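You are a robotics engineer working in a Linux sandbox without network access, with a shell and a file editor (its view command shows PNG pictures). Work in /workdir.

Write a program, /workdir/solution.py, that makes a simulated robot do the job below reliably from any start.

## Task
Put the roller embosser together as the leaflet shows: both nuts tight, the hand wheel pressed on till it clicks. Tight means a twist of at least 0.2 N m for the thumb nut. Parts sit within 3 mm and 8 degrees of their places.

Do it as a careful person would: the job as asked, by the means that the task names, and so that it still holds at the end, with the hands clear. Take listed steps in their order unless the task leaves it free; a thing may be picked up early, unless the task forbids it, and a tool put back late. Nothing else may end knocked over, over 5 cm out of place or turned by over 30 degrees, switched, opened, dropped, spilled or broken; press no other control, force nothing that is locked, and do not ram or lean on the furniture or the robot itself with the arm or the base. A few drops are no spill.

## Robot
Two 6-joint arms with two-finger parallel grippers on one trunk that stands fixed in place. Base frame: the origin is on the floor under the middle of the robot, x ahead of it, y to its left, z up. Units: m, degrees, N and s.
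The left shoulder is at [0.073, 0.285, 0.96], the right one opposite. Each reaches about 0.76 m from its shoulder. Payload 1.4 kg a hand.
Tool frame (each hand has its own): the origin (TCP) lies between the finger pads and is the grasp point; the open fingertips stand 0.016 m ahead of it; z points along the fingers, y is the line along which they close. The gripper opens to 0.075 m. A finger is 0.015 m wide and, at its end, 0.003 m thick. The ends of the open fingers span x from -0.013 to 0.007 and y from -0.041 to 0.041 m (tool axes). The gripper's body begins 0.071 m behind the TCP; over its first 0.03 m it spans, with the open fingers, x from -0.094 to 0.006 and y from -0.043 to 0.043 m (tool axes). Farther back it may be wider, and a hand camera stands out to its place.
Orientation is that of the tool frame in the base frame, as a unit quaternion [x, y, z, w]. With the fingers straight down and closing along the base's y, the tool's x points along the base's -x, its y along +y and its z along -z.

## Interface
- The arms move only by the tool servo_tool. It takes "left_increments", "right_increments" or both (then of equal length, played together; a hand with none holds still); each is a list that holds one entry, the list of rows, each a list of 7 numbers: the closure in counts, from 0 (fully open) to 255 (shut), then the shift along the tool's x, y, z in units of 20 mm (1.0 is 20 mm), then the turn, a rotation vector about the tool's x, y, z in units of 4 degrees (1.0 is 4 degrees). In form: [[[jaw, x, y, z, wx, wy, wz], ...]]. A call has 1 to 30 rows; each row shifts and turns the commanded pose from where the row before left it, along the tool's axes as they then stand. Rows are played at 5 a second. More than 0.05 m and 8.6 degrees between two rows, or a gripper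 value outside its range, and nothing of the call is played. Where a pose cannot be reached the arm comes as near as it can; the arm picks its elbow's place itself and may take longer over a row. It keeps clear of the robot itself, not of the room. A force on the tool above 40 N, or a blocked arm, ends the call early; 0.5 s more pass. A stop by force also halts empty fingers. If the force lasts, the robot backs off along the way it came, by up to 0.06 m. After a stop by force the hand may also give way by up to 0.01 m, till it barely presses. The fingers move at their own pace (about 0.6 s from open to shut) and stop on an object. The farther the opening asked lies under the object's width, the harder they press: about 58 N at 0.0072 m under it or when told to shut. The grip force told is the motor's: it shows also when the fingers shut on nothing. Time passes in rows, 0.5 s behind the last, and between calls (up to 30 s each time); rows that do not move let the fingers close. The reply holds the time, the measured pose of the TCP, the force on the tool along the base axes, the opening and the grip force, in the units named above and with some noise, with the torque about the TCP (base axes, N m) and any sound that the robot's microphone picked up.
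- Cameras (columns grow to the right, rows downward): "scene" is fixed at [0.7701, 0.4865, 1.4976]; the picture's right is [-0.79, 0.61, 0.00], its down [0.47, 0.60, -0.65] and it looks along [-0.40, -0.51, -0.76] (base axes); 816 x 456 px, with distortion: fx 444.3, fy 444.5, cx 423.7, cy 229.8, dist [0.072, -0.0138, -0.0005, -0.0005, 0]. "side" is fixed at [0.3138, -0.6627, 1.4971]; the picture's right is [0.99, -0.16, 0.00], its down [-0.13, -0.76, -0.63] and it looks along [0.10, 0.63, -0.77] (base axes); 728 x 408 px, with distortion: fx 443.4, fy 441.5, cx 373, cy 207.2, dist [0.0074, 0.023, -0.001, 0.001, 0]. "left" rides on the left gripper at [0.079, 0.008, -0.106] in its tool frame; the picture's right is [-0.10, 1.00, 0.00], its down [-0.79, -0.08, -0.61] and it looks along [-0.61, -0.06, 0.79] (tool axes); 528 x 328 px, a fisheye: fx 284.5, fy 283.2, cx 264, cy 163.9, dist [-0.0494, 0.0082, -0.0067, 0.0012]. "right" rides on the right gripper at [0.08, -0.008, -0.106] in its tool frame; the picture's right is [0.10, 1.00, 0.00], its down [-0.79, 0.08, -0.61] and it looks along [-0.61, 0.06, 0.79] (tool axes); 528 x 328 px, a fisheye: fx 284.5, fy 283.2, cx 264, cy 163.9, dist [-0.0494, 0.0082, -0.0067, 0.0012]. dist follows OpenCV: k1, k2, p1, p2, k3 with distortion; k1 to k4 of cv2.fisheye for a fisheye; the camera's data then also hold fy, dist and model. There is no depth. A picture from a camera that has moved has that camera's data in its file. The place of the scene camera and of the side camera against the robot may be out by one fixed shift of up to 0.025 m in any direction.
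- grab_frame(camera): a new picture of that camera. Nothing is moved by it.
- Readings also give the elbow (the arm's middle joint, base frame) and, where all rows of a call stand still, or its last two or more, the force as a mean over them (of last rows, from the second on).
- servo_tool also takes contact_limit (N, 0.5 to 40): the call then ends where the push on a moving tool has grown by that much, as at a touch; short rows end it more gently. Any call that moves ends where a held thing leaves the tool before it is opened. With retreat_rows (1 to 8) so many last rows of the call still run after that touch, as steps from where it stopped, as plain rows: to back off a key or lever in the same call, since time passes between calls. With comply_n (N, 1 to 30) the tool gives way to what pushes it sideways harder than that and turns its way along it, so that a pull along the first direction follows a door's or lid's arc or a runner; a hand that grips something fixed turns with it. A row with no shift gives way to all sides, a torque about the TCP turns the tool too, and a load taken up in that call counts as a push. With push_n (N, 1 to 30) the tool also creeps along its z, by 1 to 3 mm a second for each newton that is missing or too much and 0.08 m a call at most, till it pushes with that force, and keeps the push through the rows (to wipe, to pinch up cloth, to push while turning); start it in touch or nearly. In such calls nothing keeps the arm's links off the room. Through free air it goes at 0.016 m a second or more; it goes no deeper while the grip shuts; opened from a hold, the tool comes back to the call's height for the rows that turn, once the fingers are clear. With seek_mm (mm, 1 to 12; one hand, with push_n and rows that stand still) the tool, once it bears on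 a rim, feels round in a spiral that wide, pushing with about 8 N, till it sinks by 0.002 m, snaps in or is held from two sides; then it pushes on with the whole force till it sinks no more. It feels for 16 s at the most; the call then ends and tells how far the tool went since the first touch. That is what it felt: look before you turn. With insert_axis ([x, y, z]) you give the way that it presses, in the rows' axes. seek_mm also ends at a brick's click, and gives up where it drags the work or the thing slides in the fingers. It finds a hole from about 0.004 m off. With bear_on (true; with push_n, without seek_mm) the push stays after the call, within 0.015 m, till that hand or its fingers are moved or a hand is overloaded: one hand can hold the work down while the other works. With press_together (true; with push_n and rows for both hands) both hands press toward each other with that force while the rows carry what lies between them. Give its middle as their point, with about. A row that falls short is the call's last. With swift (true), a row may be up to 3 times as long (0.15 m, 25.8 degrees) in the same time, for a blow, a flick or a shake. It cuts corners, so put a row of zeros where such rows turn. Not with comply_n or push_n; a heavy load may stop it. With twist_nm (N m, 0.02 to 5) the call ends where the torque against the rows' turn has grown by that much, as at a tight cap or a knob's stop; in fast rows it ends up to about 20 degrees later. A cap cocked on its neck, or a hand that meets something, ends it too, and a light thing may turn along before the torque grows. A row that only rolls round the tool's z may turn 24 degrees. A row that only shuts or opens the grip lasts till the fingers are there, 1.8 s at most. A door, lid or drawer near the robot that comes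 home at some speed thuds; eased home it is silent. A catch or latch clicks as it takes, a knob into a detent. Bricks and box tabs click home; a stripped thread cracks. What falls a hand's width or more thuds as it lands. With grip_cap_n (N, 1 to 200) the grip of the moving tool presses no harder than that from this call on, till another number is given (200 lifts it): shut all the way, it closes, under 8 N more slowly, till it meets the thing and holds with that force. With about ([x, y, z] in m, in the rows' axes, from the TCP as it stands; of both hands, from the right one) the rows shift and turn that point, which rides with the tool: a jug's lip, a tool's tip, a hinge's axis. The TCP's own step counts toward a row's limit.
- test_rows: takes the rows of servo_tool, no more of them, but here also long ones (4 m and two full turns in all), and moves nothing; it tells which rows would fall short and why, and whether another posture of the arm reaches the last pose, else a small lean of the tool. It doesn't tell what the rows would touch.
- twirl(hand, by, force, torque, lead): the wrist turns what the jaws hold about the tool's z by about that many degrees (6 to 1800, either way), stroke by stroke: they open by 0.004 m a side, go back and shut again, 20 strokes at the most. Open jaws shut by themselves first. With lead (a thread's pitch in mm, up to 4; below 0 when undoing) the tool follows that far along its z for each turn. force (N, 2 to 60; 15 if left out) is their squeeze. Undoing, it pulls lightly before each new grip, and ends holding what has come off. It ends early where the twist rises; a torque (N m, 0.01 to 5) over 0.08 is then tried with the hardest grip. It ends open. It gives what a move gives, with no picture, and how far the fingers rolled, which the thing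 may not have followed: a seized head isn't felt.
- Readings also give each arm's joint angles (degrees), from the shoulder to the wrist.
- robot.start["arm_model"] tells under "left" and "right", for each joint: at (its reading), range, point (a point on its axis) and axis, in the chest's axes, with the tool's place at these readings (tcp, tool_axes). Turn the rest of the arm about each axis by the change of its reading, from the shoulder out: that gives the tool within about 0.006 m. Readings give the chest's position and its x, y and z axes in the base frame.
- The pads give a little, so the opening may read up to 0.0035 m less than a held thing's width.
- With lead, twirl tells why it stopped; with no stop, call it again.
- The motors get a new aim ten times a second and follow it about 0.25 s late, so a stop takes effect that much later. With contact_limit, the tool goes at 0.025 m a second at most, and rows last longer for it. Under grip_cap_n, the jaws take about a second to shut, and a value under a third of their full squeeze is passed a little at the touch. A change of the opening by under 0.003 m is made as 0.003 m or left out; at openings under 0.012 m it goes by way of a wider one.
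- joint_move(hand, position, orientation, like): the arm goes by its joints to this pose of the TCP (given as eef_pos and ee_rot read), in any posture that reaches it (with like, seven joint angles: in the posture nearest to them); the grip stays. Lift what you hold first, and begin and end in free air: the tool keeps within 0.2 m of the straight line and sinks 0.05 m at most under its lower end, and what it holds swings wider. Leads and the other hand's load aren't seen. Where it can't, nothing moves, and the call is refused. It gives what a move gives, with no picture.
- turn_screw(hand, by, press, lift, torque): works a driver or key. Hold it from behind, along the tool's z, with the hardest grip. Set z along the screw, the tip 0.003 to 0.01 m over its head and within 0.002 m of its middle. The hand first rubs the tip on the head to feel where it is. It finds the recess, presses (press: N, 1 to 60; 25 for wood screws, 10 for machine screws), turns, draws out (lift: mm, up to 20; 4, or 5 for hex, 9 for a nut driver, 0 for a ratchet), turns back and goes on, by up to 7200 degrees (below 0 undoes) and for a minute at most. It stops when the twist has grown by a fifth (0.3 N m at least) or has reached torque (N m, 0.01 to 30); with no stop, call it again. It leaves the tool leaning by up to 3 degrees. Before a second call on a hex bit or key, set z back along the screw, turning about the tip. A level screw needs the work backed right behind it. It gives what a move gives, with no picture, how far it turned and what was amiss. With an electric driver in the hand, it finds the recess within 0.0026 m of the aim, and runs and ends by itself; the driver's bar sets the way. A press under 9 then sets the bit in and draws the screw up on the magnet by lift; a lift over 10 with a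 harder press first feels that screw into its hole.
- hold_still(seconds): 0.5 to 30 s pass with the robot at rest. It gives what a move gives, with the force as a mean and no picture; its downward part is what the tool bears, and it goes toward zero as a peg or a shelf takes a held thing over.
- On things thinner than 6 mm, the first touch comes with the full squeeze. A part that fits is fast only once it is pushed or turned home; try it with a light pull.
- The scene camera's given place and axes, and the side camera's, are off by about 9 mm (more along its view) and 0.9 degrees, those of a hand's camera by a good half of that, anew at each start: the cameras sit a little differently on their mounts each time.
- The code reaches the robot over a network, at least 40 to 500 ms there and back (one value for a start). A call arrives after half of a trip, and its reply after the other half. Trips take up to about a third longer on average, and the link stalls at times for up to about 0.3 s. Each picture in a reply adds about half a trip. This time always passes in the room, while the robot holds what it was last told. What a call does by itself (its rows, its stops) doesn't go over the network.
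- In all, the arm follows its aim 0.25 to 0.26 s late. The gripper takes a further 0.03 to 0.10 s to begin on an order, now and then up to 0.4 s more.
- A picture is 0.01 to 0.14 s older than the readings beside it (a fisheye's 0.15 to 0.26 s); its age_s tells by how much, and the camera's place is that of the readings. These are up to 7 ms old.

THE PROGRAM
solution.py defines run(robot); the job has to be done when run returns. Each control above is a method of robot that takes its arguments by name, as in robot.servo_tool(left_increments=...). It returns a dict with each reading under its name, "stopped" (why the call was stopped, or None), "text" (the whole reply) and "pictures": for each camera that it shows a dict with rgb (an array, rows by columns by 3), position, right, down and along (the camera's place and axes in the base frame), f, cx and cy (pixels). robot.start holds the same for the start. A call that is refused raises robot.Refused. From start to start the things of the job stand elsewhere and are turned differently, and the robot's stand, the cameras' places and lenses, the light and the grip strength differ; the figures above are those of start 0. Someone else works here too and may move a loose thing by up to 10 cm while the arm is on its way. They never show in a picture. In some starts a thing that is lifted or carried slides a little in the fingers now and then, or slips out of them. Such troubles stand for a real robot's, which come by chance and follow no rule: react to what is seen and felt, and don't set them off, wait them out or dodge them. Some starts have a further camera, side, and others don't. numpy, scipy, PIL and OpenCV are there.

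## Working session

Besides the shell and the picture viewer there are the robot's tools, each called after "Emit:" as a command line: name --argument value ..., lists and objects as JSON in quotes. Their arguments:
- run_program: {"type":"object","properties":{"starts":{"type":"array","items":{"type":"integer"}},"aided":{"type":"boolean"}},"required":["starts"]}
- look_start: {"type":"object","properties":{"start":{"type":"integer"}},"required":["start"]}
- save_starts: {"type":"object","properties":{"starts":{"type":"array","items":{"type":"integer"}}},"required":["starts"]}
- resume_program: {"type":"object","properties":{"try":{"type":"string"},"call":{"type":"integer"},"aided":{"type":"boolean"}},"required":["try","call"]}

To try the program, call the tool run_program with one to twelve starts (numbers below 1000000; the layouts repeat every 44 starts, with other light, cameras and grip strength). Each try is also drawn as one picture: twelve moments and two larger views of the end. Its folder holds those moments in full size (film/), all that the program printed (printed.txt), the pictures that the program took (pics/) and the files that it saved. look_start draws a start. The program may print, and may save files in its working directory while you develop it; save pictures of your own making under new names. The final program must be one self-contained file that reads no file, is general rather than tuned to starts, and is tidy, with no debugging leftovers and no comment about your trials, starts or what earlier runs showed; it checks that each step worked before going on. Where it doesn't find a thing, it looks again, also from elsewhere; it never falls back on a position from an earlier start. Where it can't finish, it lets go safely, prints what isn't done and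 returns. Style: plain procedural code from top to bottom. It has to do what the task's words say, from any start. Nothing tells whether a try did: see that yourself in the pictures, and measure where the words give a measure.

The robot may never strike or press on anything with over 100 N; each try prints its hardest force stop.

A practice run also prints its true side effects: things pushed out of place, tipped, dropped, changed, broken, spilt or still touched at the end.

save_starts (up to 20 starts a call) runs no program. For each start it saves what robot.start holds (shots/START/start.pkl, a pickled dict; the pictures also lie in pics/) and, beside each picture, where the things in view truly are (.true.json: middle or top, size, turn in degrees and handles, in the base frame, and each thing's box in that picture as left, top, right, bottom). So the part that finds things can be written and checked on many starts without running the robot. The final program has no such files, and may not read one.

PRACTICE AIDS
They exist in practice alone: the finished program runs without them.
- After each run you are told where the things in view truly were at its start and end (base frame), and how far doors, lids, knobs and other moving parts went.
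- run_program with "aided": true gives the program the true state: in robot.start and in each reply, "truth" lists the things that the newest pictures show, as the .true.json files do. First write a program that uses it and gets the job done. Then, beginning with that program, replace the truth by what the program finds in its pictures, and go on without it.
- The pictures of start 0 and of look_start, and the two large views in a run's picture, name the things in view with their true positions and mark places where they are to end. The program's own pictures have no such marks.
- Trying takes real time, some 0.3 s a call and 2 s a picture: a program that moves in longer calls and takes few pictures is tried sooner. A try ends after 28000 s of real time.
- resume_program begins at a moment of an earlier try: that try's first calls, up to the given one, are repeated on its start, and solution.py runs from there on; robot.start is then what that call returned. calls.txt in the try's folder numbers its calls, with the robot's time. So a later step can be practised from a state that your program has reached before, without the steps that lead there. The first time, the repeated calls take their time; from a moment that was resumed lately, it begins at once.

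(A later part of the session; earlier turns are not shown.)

```bash
cd /workdir; ls; wc -l src/*.py tools/*.py scratch/*.py; cat src/a_geom.py src/b_track.py
```

```text
pics
runs
scratch
shots
solution.py
src
start0
tools
  183 src/a_geom.py
   98 src/b_track.py
   60 src/c_arm.py
   82 src/d_parts.py
  201 src/e_fit.py
   77 src/f_find.py
   30 tools/cam.py
    9 tools/crop.py
   35 tools/dev.py
   41 tools/dev2.py
    5 tools/lib.py
   23 tools/off.py
   12 tools/sheet.py
   12 tools/truth.py
   42 scratch/ba.py
  101 scratch/ba2.py
   54 scratch/ba3.py
   17 scratch/cal.py
   14 scratch/cal2.py
   34 scratch/cal3.py
   22 scratch/col.py
   70 scratch/fing.py
   13 scratch/fing2.py
   28 scratch/gam.py
    9 scratch/k2.py
    9 scratch/k3.py
   29 scratch/kin.py
   18 scratch/rect.py
   30 scratch/t1.py
   27 scratch/t2.py
 1385 total
import cv2
import numpy as np
from scipy.optimize import least_squares
from scipy.spatial import ConvexHull
from scipy.spatial.transform import Rotation

MM = 0.001
X, Y, Z = np.eye(3)


# ---------------------------------------------------------------- poses (4 x 4 matrices)

def pose(rotation=None, position=(0, 0, 0)):
    result = np.eye(4)
    if rotation is not None:
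        result[:3, :3] = rotation
    result[:3, 3] = position
    return result


def shift(x=0.0, y=0.0, z=0.0):
    return pose(None, (x, y, z))


def spin(rotation_vector):
    return cv2.Rodrigues(np.asarray(rotation_vector, float))[0]


def turn(axis, degrees):
    return pose(spin(np.asarray(axis) * np.radians(degrees)))


def spin_of(rotation):
    return Rotation.from_matrix(rotation[:3, :3]).as_rotvec()


def inverse(a):
    return pose(a[:3, :3].T, -a[:3, :3].T @ a[:3, 3])


def apply(a, points):
    return np.asarray(points) @ a[:3, :3].T + a[:3, 3]


def unit(vectors):
    return vectors / np.maximum(np.linalg.norm(vectors, axis=-1, keepdims=True), 1e-12)


def nudged(a, step, pivot=None):
    """Pose a, shifted by step[:3] and turned by step[3:] about the pivot (its own origin by default)."""
    pivot = a[:3, 3] if pivot is None else pivot
    rotation = spin(step[3:6])
    return pose(rotation @ a[:3, :3], pivot + rotation @ (a[:3, 3] - pivot) + step[:3])


def gap(a, b, pivot=None):
    """The step that takes pose a to pose b, as nudged takes it."""
    pivot = a[:3, 3] if pivot is None else pivot
    change = b @ inverse(a)
    return np.r_[apply(change, pivot) - pivot, spin_of(change)]


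def apart(a, b):
    """Distance (m) and angle (degrees) between two poses."""
    step = gap(a, b)
    return np.linalg.norm(step[:3]), np.degrees(np.linalg.norm(step[3:]))


def angle_between(u, v):
    return np.degrees(np.arccos(np.clip(unit(u) @ unit(v), -1, 1)))


def heading(vector):
    return np.degrees(np.arctan2(vector[1], vector[0]))


def skew(v):
    return np.array([[0, -v[2], v[1]], [v[2], 0, -v[0]], [-v[1], v[0], 0.0]])


# ---------------------------------------------------------------- shapes made of boxes and rods

def hull_planes(corners):
    return np.unique(ConvexHull(corners).equations.round(7), axis=0)


def distance_to(pieces, points):
    """How far (at least) each point is from the nearest of the convex pieces; below 0 inside one."""
    return np.min([(points @ planes[:, :3].T + planes[:, 3]).max(-1) for planes in pieces], axis=0)


def blocked(pieces, points, eye, margin=-0.12 * MM, spared=0.0):
    """Which points have a convex piece, grown by the margin, between them and the eye and not just next to them."""
    found = np.zeros(len(points), bool)
    least = spared / np.linalg.norm(points - eye, axis=1)
    for planes in pieces:
        start = planes[:, :3] @ points.T + (planes[:, 3:] - margin)
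        slope = (planes[:, :3] @ eye + planes[:, 3] - margin)[:, None] - start
        slope[np.abs(slope) < 1e-12] = 1e-12
        where = -start / slope
        found |= np.maximum(np.where(slope < 0, where, 0).max(0), least) < np.where(slope > 0, where, 1).min(0)
    return found


def circle(axis, centre, radius, count):
    """Points on a circle round a coordinate axis, and their tangents."""
    u, v = np.eye(3)[(axis + 1) % 3], np.eye(3)[(axis + 2) % 3]
    angles = (np.arange(count)[:, None] + 0.5) * 2 * np.pi / count
    return centre + radius * (np.cos(angles) * u + np.sin(angles) * v), np.cos(angles) * v - np.sin(angles) * u


def spaced(low, high, step):
    count = max(1, int(round((high - low) / step)))
    return low + (np.arange(count) + 0.5) * (high - low) / count


def make_shape(boxes=(), rods=(), holes=(), step=1.0):
    """Boxes (x0, x1, y0, y1, z0, z1), rods (axis, start, length, radius), holes (axis, centre, radius), in mm."""
    boxes = [np.sort(np.reshape(box, (3, 2)) * MM, axis=1) for box in boxes]
    rods = [(axis, np.array(start) * MM, length * MM, radius * MM) for axis, start, length, radius in rods]
    step *= MM
    corners = [np.stack(np.meshgrid(*box), -1).reshape(-1, 3) for box in boxes]
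    corners += [np.vstack([circle(axis, start + end * np.eye(3)[axis], radius, 16 + int(radius / MM))[0] for end in (0, length)])
                for axis, start, length, radius in rods]
    pieces = [hull_planes(c) for c in corners]
    points, tangents, asides, skin, normals = [], [], [], [], []
    for box in boxes:
        for axis in range(3):
            u, v = (axis + 1) % 3, (axis + 2) % 3
            for a in box[u]:
                for b in box[v]:
                    line = np.zeros((len(spaced(*box[axis], step)), 3))
                    line[:, axis], line[:, u], line[:, v] = spaced(*box[axis], step), a, b
                    points.append(line)
                    tangents.append(np.eye(3)[[axis] * len(line)])
                    asides.append(np.eye(3)[[u] * len(line)])
            for side, outward in zip(box[axis], (-1, 1)):
                grid = np.stack(np.meshgrid(spaced(*box[u], 2 * step), spaced(*box[v], 2 * step)), -1).reshape(-1, 2)
                face = np.full((len(grid), 3), side)
                face[:, [u, v]] = grid
                skin.append(face)
                normals.append(outward * np.eye(3)[[axis] * len(face)])
    for axis, start, length, radius in rods:
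        along = np.eye(3)[axis]
        for end, outward in ((0, -1), (length, 1)):
            ring, tangent = circle(axis, start + end * along, radius, max(12, int(6.3 * radius / step)))
            points.append(ring)
            tangents.append(tangent)
            asides.append(np.tile(along, (len(ring), 1)))
            for share in (0.5, 0.8):
                skin.append(circle(axis, start + end * along, share * radius, max(6, int(2 * radius / step)))[0])
                normals.append(np.tile(outward * along, (len(skin[-1]), 1)))
        for place in spaced(0, length, 2 * step):
            ring, tangent = circle(axis, start + place * along, radius, max(8, int(3 * radius / step)))
            skin.append(ring)
            normals.append(np.cross(tangent, along))
    points, tangents, asides = np.vstack(points), np.vstack(tangents), np.vstack(asides)
    across = np.cross(tangents, asides)
    filled = np.sum([distance_to(pieces, points + 0.25 * MM * (a * asides + b * across)) < 0 for a in (-1, 1) for b in (-1, 1)], 0)
    points, tangents = points[filled % 2 == 1], tangents[filled % 2 == 1]
    for axis, centre, radius in holes:
        ring, tangent = circle(axis, np.array(centre) * MM, radius * MM, 20)
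        points, tangents = np.vstack([points, ring]), np.vstack([tangents, tangent])
    skin, normals = np.vstack(skin), np.vstack(normals)
    bare = distance_to(pieces, skin + 0.3 * MM * normals) > 0
    return {"pieces": pieces, "points": points, "tangents": tangents, "rods": rods, "step": step,
            "corners": np.vstack(corners), "radius": np.linalg.norm(np.vstack(corners), axis=1).max(), "skin": skin[bare], "normals": normals[bare]}


def outline(shape, eye):
    """Points and tangents on those edges of a shape that are seen from the eye (all in the shape's frame)."""
    points, tangents = [shape["points"]], [shape["tangents"]]
    for axis, start, length, radius in shape["rods"]:
        along = np.eye(3)[axis]
        toward = (eye - start) * (1 - along)
        sine = min(radius / max(np.linalg.norm(toward), 1e-9), 1.0)
        for side in (-1, 1):
            offset = radius * (sine * unit(toward) + side * np.sqrt(1 - sine ** 2) * np.cross(along, unit(toward)))
            points.append(start + offset + spaced(0, length, shape["step"])[:, None] * along)
            tangents.append(np.tile(along, (len(points[-1]), 1)))
    points, tangents = np.vstack(points), np.vstack(tangents)
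    seen = ~blocked(shape["pieces"], points, eye)
    return points[seen], tangents[seen]


# ---------------------------------------------------------------- pictures

def project(lens, points, with_slope=False):
    """Pixels of points given in the frame of a fisheye camera, and optionally d(pixel) / d(point)."""
    x, y, z = points[:, 0], points[:, 1], points[:, 2]
    radius = np.maximum(np.hypot(x, y), 1e-9)
    angle = np.minimum(np.arctan2(radius, z), 1.35)
    k = lens["dist"]
    a2 = angle ** 2
    scale = angle * (1 + a2 * (k[0] + a2 * (k[1] + a2 * (k[2] + a2 * k[3])))) / radius
    focal = np.array([lens["f"], lens["fy"]])
    pixels = points[:, :2] * scale[:, None] * focal + [lens["cx"], lens["cy"]]
    if not with_slope:
        return pixels
    growth = (1 + a2 * (3 * k[0] + a2 * (5 * k[1] + a2 * (7 * k[2] + a2 * 9 * k[3])))) / (radius ** 2 + z ** 2)
    outward = points[:, :2] / radius[:, None]
    slope = np.zeros((len(points), 2, 3))
    slope[:, :, :2] = scale[:, None, None] * np.eye(2) + (growth * z - scale)[:, None, None] * outward[:, :, None] * outward[:, None, :]
    slope[:, :, 2] = -(growth * radius)[:, None] * outward
    return pixels, slope * focal[:, None]


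def sight_lines(lens, pixels):
    """Unit directions, in the camera's frame, of the given pixels."""
    flat = (np.reshape(pixels, (-1, 2)) - [lens["cx"], lens["cy"]]) / [lens["f"], lens["fy"]]
    bent = np.maximum(np.linalg.norm(flat, axis=1), 1e-9)
    angles = np.linspace(0, 1.35, 300)
    table = angles * np.polyval(np.r_[lens["dist"][3::-1], 1], angles ** 2)
    angle = np.interp(bent, table, angles)
    return np.c_[flat * (np.sin(angle) / bent)[:, None], np.cos(angle)]


def sample(image, pixels):
    """The image's values at an array of (column, row) places."""
    flat = np.reshape(pixels, (-1, 2)).astype(np.float32)
    padded = np.resize(flat, ((len(flat) // 1024 + 1) * 1024, 2)).reshape(-1, 1024, 2)
    values = cv2.remap(image, padded, None, cv2.INTER_LINEAR, borderMode=cv2.BORDER_REPLICATE)
    return values.reshape((-1,) + image.shape[2:])[:len(flat)].reshape(pixels.shape[:-1] + image.shape[2:])


def in_picture(view, pixels, border=3):
    rows, columns = view["rgb"].shape[:2]
    return (pixels > border).all(-1) & (pixels < [columns - 1 - border, rows - 1 - border]).all(-1)


def prepare(picture):
    """A view: the picture with its colour gradients, and the gain that brings their grain to the size 1."""
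    light = picture["rgb"].astype(np.float32) / 255
    smooth = cv2.GaussianBlur(light ** 1.35, (0, 0), 0.7)
    gradients = np.dstack([cv2.Scharr(smooth, -1, 1, 0), cv2.Scharr(smooth, -1, 0, 1)])
    gain = (cv2.GaussianBlur(light.max(2), (0, 0), 1.5) + 0.05) ** -0.85
    grain = max(np.median((np.linalg.norm(gradients, axis=2) * gain)[light.max(2) > 0.15]), 0.2)
    axes = np.array([picture["right"], picture["down"], picture["along"]]).T
    return {"rgb": picture["rgb"], "lens": {key: picture[key] for key in ("f", "fy", "cx", "cy", "dist")},
            "given": pose(Rotation.from_matrix(axes).as_matrix(), picture["position"]),
            "gradients": (gradients * 2000).astype(np.int16), "gain": gain / grain / 2000}


def line_field(view, blur):
    """For each pixel, the doubled direction of the edge there, as long as the edge is clear (0 to 1)."""
    scaled = view["gradients"] * view["gain"][:, :, None]
    dx, dy = scaled[:, :, :3], scaled[:, :, 3:]
    xx, yy, xy = (dx * dx).sum(2), (dy * dy).sum(2), (dx * dy).sum(2)
    return cv2.GaussianBlur(np.dstack([xx - yy, 2 * xy]) / (xx + yy + 12)[:, :, None], (0, 0), blur)


def drawn_edges(view, in_camera, points, tangents, step):
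    """Edge points as a view shows them: places in the camera's frame, pixels, normals and lengths in pixels."""
    points, tangents = apply(in_camera, points), tangents @ in_camera[:3, :3].T
    pixels, slope = project(view["lens"], points, True)
    along = np.einsum("nij,nj->ni", slope, tangents)
    length = np.linalg.norm(along, axis=1)
    keep = in_picture(view, pixels) & (length * np.linalg.norm(points, axis=1) > 0.15 * view["lens"]["f"]) & (points[:, 2] > 0.01)
    normals = unit(along[keep][:, ::-1] * [1, -1])
    return {"points": points[keep], "pixels": pixels[keep], "normals": normals, "length": np.minimum(length[keep] * step, 4.0),
            "slope": np.einsum("ni,nij->nj", normals, slope[keep])}


def match_edges(view, edges, reach):
    """For each edge point, how far along its normal the picture's edge lies (pixels), and how sure that is."""
    offsets = np.arange(-reach - 1, reach + 1.01, 0.5)
    normals = edges["normals"][:, None, :]
    places = edges["pixels"][:, None, :] + offsets[:, None] * normals
    aside = 0.6 * normals[..., ::-1] * [1, -1]
    gradients = sample(view["gradients"], places + aside) / np.float32(2) + sample(view["gradients"], places - aside) / np.float32(2)
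    dx, dy = gradients[..., :3], gradients[..., 3:]
    nx, ny = normals[..., :1].astype(np.float32), normals[..., 1:].astype(np.float32)
    across, along = np.linalg.norm(dx * nx + dy * ny, axis=2), np.linalg.norm(dx * ny - dy * nx, axis=2)
    left, middle, right = across[:, :-2], across[:, 1:-1], across[:, 2:]
    strength = middle * sample(view["gain"], places[:, 1:-1])
    peak = (middle >= left) & (middle > right) & (middle > 1.8 * along[:, 1:-1]) & (strength > 1.3)
    sure = peak * strength ** 2 / (strength ** 2 + 16)
    best = np.argmax(sure * np.exp(-0.5 * (offsets[1:-1] / (0.6 * reach)) ** 2), axis=1)
    pick = np.arange(len(best)), best
    bend = np.minimum(left[pick] - 2 * middle[pick] + right[pick], -1e-6)
    return offsets[1:-1][best] + np.clip(0.25 * (left[pick] - right[pick]) / bend, -0.3, 0.3), sure[pick]
```

```bash
cd /workdir; cat src/c_arm.py src/d_parts.py
```

```text
# ---------------------------------------------------------------- the arms' kinematics

DOWN = np.diag([-1.0, 1.0, -1.0])
SHOULDER_OUT, UPPER_ARM, WRIST = 0.020, 0.264, 0.074
FOREARM, FOREARM_KINK = np.hypot(0.245, 0.060), np.arctan2(0.060, 0.245)
HAND = np.array([0.044, 0.0, 0.1663])
# Joints: swing, shoulder, elbow, wrist pitch, wrist yaw, roll.
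JOINT_LOW = np.radians([-110, -40, 36, -84, -80, -114])
JOINT_HIGH = np.radians([110, 110, 168, 84, 80, 114])


def tool_at(arm, joints):
    """Tool poses for joint angles (one set or an array of sets)."""
    swing, shoulder, elbow, pitch, yaw, roll = np.moveaxis(np.asarray(joints, float), -1, 0)
    fore, link = shoulder + elbow - FOREARM_KINK, shoulder + elbow + pitch
    out = SHOULDER_OUT + UPPER_ARM * np.sin(shoulder) + FOREARM * np.sin(fore) + WRIST * np.sin(link)
    up = UPPER_ARM * np.cos(shoulder) + FOREARM * np.cos(fore) + WRIST * np.cos(link)
    rotation = (Rotation.from_euler("ZYX", np.stack([swing, link - np.pi, yaw], -1))
                * Rotation.from_rotvec(-roll[..., None] * Z)).as_matrix() @ DOWN
    tools = np.zeros(np.shape(swing) + (4, 4))
    tools[..., :3, :3], tools[..., 3, 3] = rotation, 1
    tools[..., :3, 3] = arm["shoulder"] + np.stack([out * np.cos(swing), out * np.sin(swing), up], -1) + rotation @ HAND
    return tools


def joints_at(arm, tools):
    """Joint angles for tool poses; for a pose beyond the reach the elbow's angle goes on falling."""
    rotation = tools[..., :3, :3] @ DOWN
    x, y, up = np.moveaxis(tools[..., :3, 3] - tools[..., :3, :3] @ HAND - arm["shoulder"], -1, 0)
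    swing = np.arctan2(y, x)
    cosine, sine = np.cos(swing)[..., None], np.sin(swing)[..., None]
    ahead = cosine * rotation[..., 0, :] + sine * rotation[..., 1, :]
    aside = cosine * rotation[..., 1, :] - sine * rotation[..., 0, :]
    link = np.pi + np.arctan2(ahead[..., 2], rotation[..., 2, 2])
    out, up = np.hypot(x, y) - SHOULDER_OUT - WRIST * np.sin(link), up - WRIST * np.cos(link)
    stretch = (out ** 2 + up ** 2 - UPPER_ARM ** 2 - FOREARM ** 2) / (2 * UPPER_ARM * FOREARM)
    bend = np.arccos(np.clip(stretch, -1, 1))
    shoulder = np.arctan2(out, up) - np.arctan2(FOREARM * np.sin(bend), UPPER_ARM + FOREARM * np.cos(bend))
    elbow = bend + FOREARM_KINK
    return np.stack([swing, shoulder, elbow - 3 * np.maximum(stretch - 1, 0), link - shoulder - elbow,
                     -np.arcsin(np.clip(aside[..., 2], -1, 1)), -np.arctan2(aside[..., 0], aside[..., 1])], -1)


def true_tool(arm, read, error=None):
    """Where the tool is when it reads so. The error holds six joint offsets and a shift of the whole arm."""
    error = arm["error"] if error is None else error
    return shift(*error[6:9]) @ tool_at(arm, joints_at(arm, read) + error[:6])


def read_joints(arm, tools):
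    """The joint angles that bring the tool truly to these poses."""
    return joints_at(arm, shift(*-arm["error"][6:9]) @ tools) - arm["error"][:6]


def joint_room(arm, tools):
    """How far (degrees) the joint nearest to its end is from it, both as read and in truth."""
    both = np.stack([read_joints(arm, tools), joints_at(arm, tools)])
    return np.degrees(np.minimum(both - JOINT_LOW, JOINT_HIGH - both).min((0, -1)))


# ---------------------------------------------------------------- the parts of the kit and the gripper (mm)

AXIS_Y, SLOT_X, STUD_Y, SILL, POST_TOP, STUD_TOP, PIN_TOP = 17.5, 80.0, 21.0, 23.0, 93.0, 111.0, 102.0
FEED_X, FEED_Y, FEED_TOP, FEED_PIN_TOP = 58.0, -34.5, 46.0, 54.0
MAT_HALF, MAT_RIM, MAT_THICKNESS = np.array([150.0, 380.0]), 6.0, 9.0


def frame_shape():
    """The origin is under the middle of the base; x runs toward the hand wheel, y away from the feed plate."""
    boxes, rods = [(-94, 94, -62.5, 62.5, 0, 11)], []
    for s in (-1, 1):
        boxes.append((s * 74, s * 86, AXIS_Y - 11.5, AXIS_Y + 11.5, 11, SILL))
        boxes.append((s * 52.25, s * 63.75, FEED_Y - 11, FEED_Y + 11, 11, FEED_TOP))
        rods.append((2, (s * FEED_X, FEED_Y, FEED_TOP), FEED_PIN_TOP - FEED_TOP, 2))
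        for t in (-1, 1):
            boxes.append((s * 74, s * 86, AXIS_Y + t * 11.5, AXIS_Y + t * 30, 11, POST_TOP))
            top, radius = (STUD_TOP, 2.8) if s == t else (PIN_TOP, 2.4)
            rods.append((2, (s * SLOT_X, AXIS_Y + t * STUD_Y, POST_TOP), top - POST_TOP, radius))
    return make_shape(boxes, rods, step=2)


def slider_shape(height, upper_groove, lower_groove):
    boxes = [(-9.5, 9.5, -5.5, 5.5, lower_groove - height / 2, height / 2 - upper_groove)]
    for t in (-1, 1):
        boxes.append((-9.5, 9.5, t * 5.5, t * 11, -height / 2, height / 2))
        boxes += [(s * 6.5, s * 9.5, t * 11, t * 16, -height / 2, height / 2) for s in (-1, 1)]
    return make_shape(boxes)


def roller_shape(with_stub):
    rods = [(0, (-92, 0, 0), 189 if with_stub else 184, 4.9), (0, (-49.5, 0, 0), 99, 15),
            (0, (-70, 0, 0), 4.5, 7), (0, (65.5, 0, 0), 4.5, 7)]
    return make_shape([], rods + [(0, (97, 0, 0), 14, 3.8)] * with_stub, step=1.5)


SHAPES = {
    "frame": frame_shape(),
    "half": slider_shape(14, 5, 0),
    "double": slider_shape(30, 5, 5),
    "pad": slider_shape(12, 0, 0),
    "rubber": roller_shape(True),
    "flower": roller_shape(False),
    "bridge": make_shape([(-68, 68, -12, 12, -3, 3), (68, 92, -30, 30, -3, 3), (-68, -92, -30, 30, -3, 3)], [],
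                         [(2, (s * SLOT_X, t * STUD_Y, z), 3.2) for s in (-1, 1) for t in (-1, 1) for z in (-3, 3)], 1.5),
    "feed": make_shape([(-66, 66, -22, 22, -5.5, -1.5), (47, 50, -22, 22, -1.5, 5.5), (-47, -50, -22, 22, -1.5, 5.5)], [],
                       [(2, (s * FEED_X, 0, z), 2.7) for s in (-1, 1) for z in (-5.5, -1.5)], 1.5),
    "nut": make_shape([], [(2, (0, 0, -5), 10, 13)], [(2, (0, 0, z), 2.8) for z in (-5, 5)]),
    "wheel": make_shape([], [(0, (-7, 0, 0), 14, 24)], [(0, (x, 0, 0), 4) for x in (-7, 7)]),
    "mat": make_shape([np.r_[np.outer(MAT_HALF - MAT_RIM, (-1, 1)).ravel(), -0.6, 0]], step=5),
}

# Cross sections of a finger: z, the x of its back edge, its thickness. Its front lies at x = 6.
FINGER = np.array([(16, -4.7, 2.6), (8, -13.2, 4.2), (-12, -29.8, 8.0), (-26, -45, 14.0), (-42, -94, 20.7), (-57, -94, 23)])
FINGER_CORNERS = [np.array([(x, y, z) for z, back, thickness in pair for x in (6, back) for y in (0, thickness)]) * MM
                  for pair in (FINGER[[0, 1, 2]], FINGER[[2, 3]], FINGER[[3, 4, 5]])]
FINGER_PIECES = [hull_planes(corners) for corners in FINGER_CORNERS]
GRIPPER_BODY = make_shape([(-96, 8, -48, 48, -100, -56), (-74, -14, -30, 30, -200, -100),
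                           (-14, 70, -12, 12, -114, -100), (66, 98, -22, 22, -124, -92)], step=20)


def gripper_shape(opening):
    """Convex pieces and corners of the gripper in the tool's frame."""
    moved = [planes - np.outer(planes[:, 1], (0, 0, 0, opening / 2)) for planes in FINGER_PIECES]
    corners = np.vstack(FINGER_CORNERS) + opening / 2 * Y
    return {"pieces": moved + [planes * (1, -1, 1, 1) for planes in moved] + GRIPPER_BODY["pieces"],
            "corners": np.vstack([corners, corners * (1, -1, 1), GRIPPER_BODY["corners"]])}


def finger_edges(opening):
    """Points and tangents on the outline that the fingers show to their own camera."""
    outer = np.array([(6, 0, 16), (6, 2.6, 16), (6, 8.0, -12), (6, 19.8, -40)])
    inner = np.array([(-4.7, 0, 16), (-13.2, 0, 8), (-26.5, 0.4, -8), (-36, 0.9, -20)])
    points, tangents = [], []
    for line in (outer, inner) if opening > 0.03 else (outer,):
        for a, b in zip(line[:-1], line[1:]):
            places = spaced(0, np.linalg.norm(b - a), 0.8)
            points.append((a + places[:, None] * unit(b - a)) * MM + opening / 2 * Y)
            tangents.append(np.tile(unit(b - a), (len(places), 1)))
    points, tangents = np.vstack(points), np.vstack(tangents)
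    return np.vstack([points, points * (1, -1, 1)]), np.vstack([tangents, tangents * (1, -1, 1)])
```

```bash
cd /workdir; cat src/e_fit.py src/f_find.py
```

```text
# ---------------------------------------------------------------- fitting shapes to the views

TABLE_GUESS = 0.75
ERROR_SPREAD = np.r_[np.radians([1.5, 2, 3, 4, 3, 4]), [0.03] * 3]
WORK_JOINTS = np.radians([0, 35, 85, 60, 0, 0])


def spread_of(metres, degrees, axes=np.eye(3)):
    """The covariance of a pose that is known so well along and about the given axes."""
    both = np.kron(np.eye(2), axes)
    return both @ np.diag(np.r_[np.ones(3) * metres, np.radians(np.ones(3) * degrees)] ** 2) @ both.T


def make_thing(kind, where, spread):
    """The pose is in the room, or in the tool's frame while an arm is the holder."""
    return {"kind": kind, "shape": SHAPES[kind], "pose": where, "spread": spread, "holder": None, "seat": None}


def make_view(arm, picture, opening):
    view = prepare(picture)
    view.update(arm=arm, opening=opening, read=view["given"] @ inverse(arm["given mount"]))
    view["camera"] = expected_camera(view)
    return view


def expected_camera(view, step=np.zeros(15)):
    arm = view["arm"]
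    return true_tool(arm, view["read"], arm["error"] + step[:9]) @ nudged(arm["mount"], step[9:])


def in_camera(view, thing):
    return inverse(view["arm"]["mount"] if thing["holder"] else view["camera"]) @ thing["pose"]


def hidden(view, points, others):
    """Which points (in the camera's frame) the gripper or one of the other things covers."""
    mount = view["arm"]["mount"]
    covered = blocked(gripper_shape(view["opening"])["pieces"][:7], apply(mount, points), mount[:3, 3], 0.7 * MM, 1.2 * MM)
    lines = unit(points)
    for other in others:
        if other["kind"] != "mat" and other["holder"] in (None, view["arm"]["hand"]):
            where = in_camera(view, other)
            near = (np.linalg.norm(np.cross(lines, where[:3, 3]), axis=1) < other["shape"]["radius"] + MM) & ~covered
            if near.any():
                back = inverse(where)
                covered[near] = blocked(other["shape"]["pieces"], apply(back, points[near]), back[:3, 3], 0.4 * MM, 1.5 * MM)
    return covered


def visible_outline(view, thing, others):
    """The points and tangents, in the thing's frame, of the edges that the view can show."""
    where = in_camera(view, thing)
    points, tangents = outline(thing["shape"], inverse(where)[:3, 3])
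    keep = in_picture(view, project(view["lens"], apply(where, points)), -20)
    keep[keep] = ~hidden(view, apply(where, points[keep]), [other for other in others if other is not thing])
    return points[keep], tangents[keep]


def edge_terms(view, edges, reach):
    """How far each edge point has to move, its weight, and how well the picture already bears it out."""
    offsets, sure = match_edges(view, edges, reach)
    weights = 0.5 * sure * edges["length"] / (1 + (offsets / (0.3 * reach)) ** 2) ** 2
    return offsets, weights, sure * np.exp(-0.5 * (offsets / 0.8) ** 2)


def adjust(views, things, reaches, others=(), cameras=None, learn=()):
    """Moves the things, the cameras and the errors of the arms in learn till the edges fit.

    Each thing gets its new spread, the length of its edges in view (pixels) and the share of them that is borne out."""
    first_camera, first_arm = 6 * len(things), 6 * (len(things) + len(views))
    priors = [(thing["pose"], np.linalg.inv(thing["spread"])) for thing in things]
    outlines = {}
    for turn_number, reach in enumerate(reaches):
        size = first_arm + 15 * len(learn)
        matrix, pull = np.eye(size) * 1e-6, np.zeros(size)

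        def add(columns, slopes, weights, wanted):
            matrix[np.ix_(columns, columns)] += slopes.T @ weights @ slopes
            pull[columns] += slopes.T @ weights @ wanted

        for j, thing in enumerate(things):
            own = np.arange(6 * j, 6 * j + 6)
            add(own, np.eye(6), priors[j][1], gap(thing["pose"], priors[j][0]))
            lengths, borne = 1e-9, 0.0
            for i, view in enumerate(views):
                if turn_number % 3 == 0:
                    outlines[i, j] = visible_outline(view, thing, others)
                edges = drawn_edges(view, in_camera(view, thing), *outlines[i, j], thing["shape"]["step"])
                if len(edges["points"]) > 5:
                    offsets, weights, agrees = edge_terms(view, edges, reach)
                    lengths, borne = lengths + edges["length"].sum(), borne + agrees @ edges["length"]
                    eye = view["arm"]["mount"] if thing["holder"] else view["camera"]
                    slopes, points = edges["slope"] @ eye[:3, :3].T, apply(eye, edges["points"])
                    slopes = np.c_[slopes, np.cross(points - thing["pose"][:3, 3], slopes), -slopes, -np.cross(points - eye[:3, 3], slopes)]
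                    columns = np.r_[own, first_camera + 6 * i + np.arange(6)][:12 if cameras is not None and not thing["holder"] else 6]
                    slopes = slopes[:, :len(columns)] * np.sqrt(weights)[:, None]
                    matrix[np.ix_(columns, columns)] += slopes.T @ slopes
                    pull[columns] += slopes.T @ (np.sqrt(weights) * offsets)
            thing["seen"], thing["support"] = lengths, borne / lengths
        for i, view in enumerate(() if cameras is None else views):
            expected, columns, slopes = expected_camera(view), first_camera + 6 * i + np.arange(6), np.eye(6)
            for k, arm in enumerate(learn):
                if arm is view["arm"]:
                    columns = np.r_[columns, first_arm + 15 * k + np.arange(15)]
                    slopes = np.c_[slopes, np.transpose([gap(expected, expected_camera(view, step)) for step in np.eye(15) * 1e-4]) * -1e4]
            add(columns, slopes, np.linalg.inv(cameras), gap(view["camera"], expected))
        for k, arm in enumerate(learn):
            add(first_arm + 15 * k + np.arange(15), *arm_prior(arm))
        spreads = np.linalg.inv(matrix)
        step = spreads @ pull
        for j, thing in enumerate(things):
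            thing["pose"] = nudged(thing["pose"], step[6 * j:6 * j + 6])
            thing["fit spread"] = spreads[6 * j:6 * j + 6, 6 * j:6 * j + 6]
        for i, view in enumerate(views):
            view["camera"] = nudged(view["camera"], step[first_camera + 6 * i:][:6])
        for k, arm in enumerate(learn):
            arm["error"] = arm["error"] + step[first_arm + 15 * k:][:9]
            arm["mount"] = nudged(arm["mount"], step[first_arm + 15 * k + 9:][:6])


def tip_error(arm, error):
    read = tool_at(arm, WORK_JOINTS)
    return (true_tool(arm, read, error) - read)[:3, 3]


def arm_prior(arm):
    """Slopes, weights and wanted changes that keep an arm's errors small and its camera where the fingers show it."""
    now = tip_error(arm, arm["error"])
    slopes = np.vstack([np.eye(15), np.zeros((3, 15))])
    slopes[15:, :9] = np.transpose([tip_error(arm, arm["error"] + step) - now for step in np.eye(9) * 1e-4]) * 1e4
    weights = np.diag(np.r_[ERROR_SPREAD, [1] * 6, [5 * MM] * 3] ** -2.0)
    weights[9:15, 9:15] = arm["mount weights"]
    return slopes, weights, np.r_[-arm["error"], gap(arm["mount"], arm["finger mount"]), -now]


def agreement(field, pixels, normals):
    """How well a line field bears out edges at these pixels (-1 to 1)."""
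    found = sample(field, pixels)
    return found[..., 0] * (normals[:, 0] ** 2 - normals[:, 1] ** 2) + found[..., 1] * 2 * normals[:, 0] * normals[:, 1]


def find_mount(arm, views):
    """Finds where the camera sits on its hand from the fingers' outline. Returns the share of it that fits."""
    def edges_in(view, mount):
        return drawn_edges(view, inverse(mount), *finger_edges(view["opening"]), 0.8 * MM)

    mount = arm["given mount"]
    moves = np.stack(np.meshgrid(*[np.arange(-14, 14.1, 1.5) * MM] * 3), -1).reshape(-1, 3)
    scores = -np.linalg.norm(moves, axis=1)
    for view in views:
        edges = {key: values[::4] for key, values in edges_in(view, mount).items()}
        pixels = project(view["lens"], (edges["points"] - (moves @ mount[:3, :3])[:, None]).reshape(-1, 3))
        scores = scores + agreement(line_field(view, 1.5), pixels.reshape(len(moves), -1, 2), edges["normals"]).mean(1)
    mount = shift(*moves[np.argmax(scores)]) @ mount
    for reach in (5, 4, 3, 3, 2, 2):
        matrix = np.linalg.inv(spread_of(6 * MM, 0.4))
        pull, support = matrix @ gap(mount, arm["given mount"]), []
        for view in views:
            edges = edges_in(view, mount)
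            offsets, weights, agrees = edge_terms(view, edges, reach)
            slopes = -np.c_[edges["slope"] @ mount[:3, :3].T, np.cross(edges["points"], edges["slope"]) @ mount[:3, :3].T]
            matrix, pull = matrix + slopes.T * weights @ slopes / len(views), pull + slopes.T @ (weights * offsets) / len(views)
            support.append(agrees.mean())
        mount = nudged(mount, np.linalg.solve(matrix, pull))
    arm.update({"mount": mount, "finger mount": mount, "mount weights": matrix})
    return max(support)


def search_step(groups, spread, count=700):
    """The small step that best brings edges onto line fields. Groups hold a field, edges and their slopes per step."""
    rng, root = np.random.default_rng(0), np.linalg.cholesky(spread)
    tries = np.vstack([np.zeros(6), rng.normal(size=(2 * count, 6))])
    for shrink in (0.5, 0.3, 0.18, 0.1, 0):
        scores = -0.004 * (tries ** 2).sum(1)
        for field, edges, slopes in groups:
            moved = edges["pixels"] + (tries @ (slopes @ root).T)[:, :, None] * edges["normals"]
            scores += agreement(field, moved, edges["normals"]).mean(1) / len(groups)
        best = tries[np.argsort(-scores)[:15]]
        tries = np.vstack([best, best[rng.integers(15, size=count // 2)] + shrink * rng.normal(size=(count // 2, 6))])
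    return root @ best[0]


def thinned(edges, count):
    """So many of the edge points, evenly spread along the edges."""
    total = np.cumsum(edges["length"])
    chosen = np.searchsorted(total, spaced(0, total[-1], total[-1] / count))
    return {key: values[chosen] for key, values in edges.items()}


def search_camera(view, things, others, spread):
    """Roughly aligns a view's camera with things whose places are known. The spread is that of the tool."""
    tool = view["camera"] @ inverse(view["arm"]["mount"])
    parts = [drawn_edges(view, in_camera(view, thing), *visible_outline(view, thing, others), thing["shape"]["step"]) for thing in things]
    edges = {key: np.concatenate([part[key] for part in parts]) for key in parts[0]}
    if edges["length"].sum() > 100:
        edges = thinned(edges, 160)
        slopes = edges["slope"] @ view["camera"][:3, :3].T
        slopes = -np.c_[slopes, np.cross(apply(view["camera"], edges["points"]) - tool[:3, 3], slopes)]
        view["camera"] = nudged(view["camera"], search_step([(line_field(view, 2.0), edges, slopes)], spread), tool[:3, 3])


# ---------------------------------------------------------------- finding the mat

def on_plane(view, pixels, height, camera=None):
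    """Where the sight lines of these pixels meet a level plane."""
    camera = view["camera"] if camera is None else camera
    lines = sight_lines(view["lens"], pixels) @ camera[:3, :3].T
    return camera[:3, 3] + lines * ((height - camera[2, 3]) / np.minimum(lines[:, 2], -0.02))[:, None]


def balanced(view):
    """The picture's colours as shares of the table top's."""
    return cv2.GaussianBlur(view["rgb"], (0, 0), 0.9) / view["arm"]["white"].astype(np.float32)


def looks_green(colours):
    red, green, blue = np.moveaxis(colours, -1, 0)
    return (green > 1.15 * red) & (red > 0.42 * green) & (blue < 1.05 * green) & (green > 0.13) & (green < 0.65)


def table_samples(view):
    """A grid of pixels that may show the table, with their colours."""
    rows, columns = view["rgb"].shape[:2]
    pixels = np.stack(np.meshgrid(np.arange(2, columns, 3), np.arange(2, rows, 3)), -1).reshape(-1, 2)
    x, y, _ = on_plane(view, pixels, TABLE_GUESS).T
    pixels = pixels[(x > 0.08) & (x < 0.85) & (np.abs(y) < 0.75)]
    return pixels, cv2.GaussianBlur(view["rgb"], (0, 0), 1.0)[pixels[:, 1], pixels[:, 0]].astype(float)


def find_white(arm, views):
    """Takes the table top as this camera's white; where it is overexposed, goes by the mat."""
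    colours = np.vstack([table_samples(view)[1] for view in views])
    least = colours.min(1)
    white = np.median(colours[(least > 0.45 * colours.max(1)) & (least > 0.5 * np.percentile(least, 95)) & (colours[:, 1] > 0.7 * colours[:, 0])], axis=0)
    green = looks_green(colours / white)
    if white.max() > 240 and green.sum() > 100:
        white = np.maximum(white, np.median(colours[green], axis=0) / (0.27, 0.40, 0.345))
    arm["white"] = white


def find_mat(views):
    """A first pose of the mat and first tilts of the hands: green has to lie on the mat, and bare table beside it."""
    rng, groups = np.random.default_rng(0), []
    for view in views:
        pixels, colours = table_samples(view)
        colours = colours / view["arm"]["white"]
        mask = cv2.morphologyEx(looks_green(balanced(view)).astype(np.uint8), cv2.MORPH_OPEN, np.ones((5, 5)))
        green = mask[pixels[:, 1], pixels[:, 0]] > 0
        bare = (colours.min(1) > 0.65) & (colours.max(1) < 1.2 * colours.min(1))
        if green.sum() > 100:
            chosen = np.r_[rng.permutation(np.flatnonzero(green))[:900], rng.permutation(np.flatnonzero(bare))[:900]]
            groups.append((view, pixels[chosen], np.where(green[chosen], 1.0, -0.5)))
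    if not groups:
        return None
    arms = list({view["arm"]["hand"]: view["arm"] for view, _, _ in groups}.values())
    inner = (MAT_HALF - MAT_RIM / 2) * MM

    def misfit(values, softness):
        for k, arm in enumerate(arms):
            arm["error"] = np.r_[0, 0, 0, values[4 + 3 * k:7 + 3 * k], 0, 0, 0]
            arm["error"][6:] = -tip_error(arm, arm["error"])
        found = [values[4:] / 0.07, [(values[2] - TABLE_GUESS) / 0.03]]
        for view, pixels, signs in groups:
            points = (on_plane(view, pixels, values[2], expected_camera(view)) - values[:3]) @ spin(values[3] * Z)
            wrong = np.maximum((np.abs(points[:, :2]) - inner).max(1) * np.sign(signs), 0) / softness
            found.append(np.abs(signs) * wrong / np.sqrt(1 + wrong ** 2))
        return np.concatenate(found)

    middle = np.vstack([on_plane(view, pixels[signs > 0], TABLE_GUESS) for view, pixels, signs in groups])
    values = np.r_[np.percentile(middle[:, :2], (3, 97), axis=0).mean(0), TABLE_GUESS, np.zeros(1 + 3 * len(arms))]
    for softness in (0.04, 0.015, 0.006):
        values = least_squares(misfit, values, args=(softness,), x_scale=0.01, max_nfev=12).x
    misfit(values, 1)
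    for view in views:
        view["camera"] = expected_camera(view)
    return make_thing("mat", pose(spin(values[3] * Z), values[:3]), spread_of(0.03, (0.001, 0.001, 5)))
```

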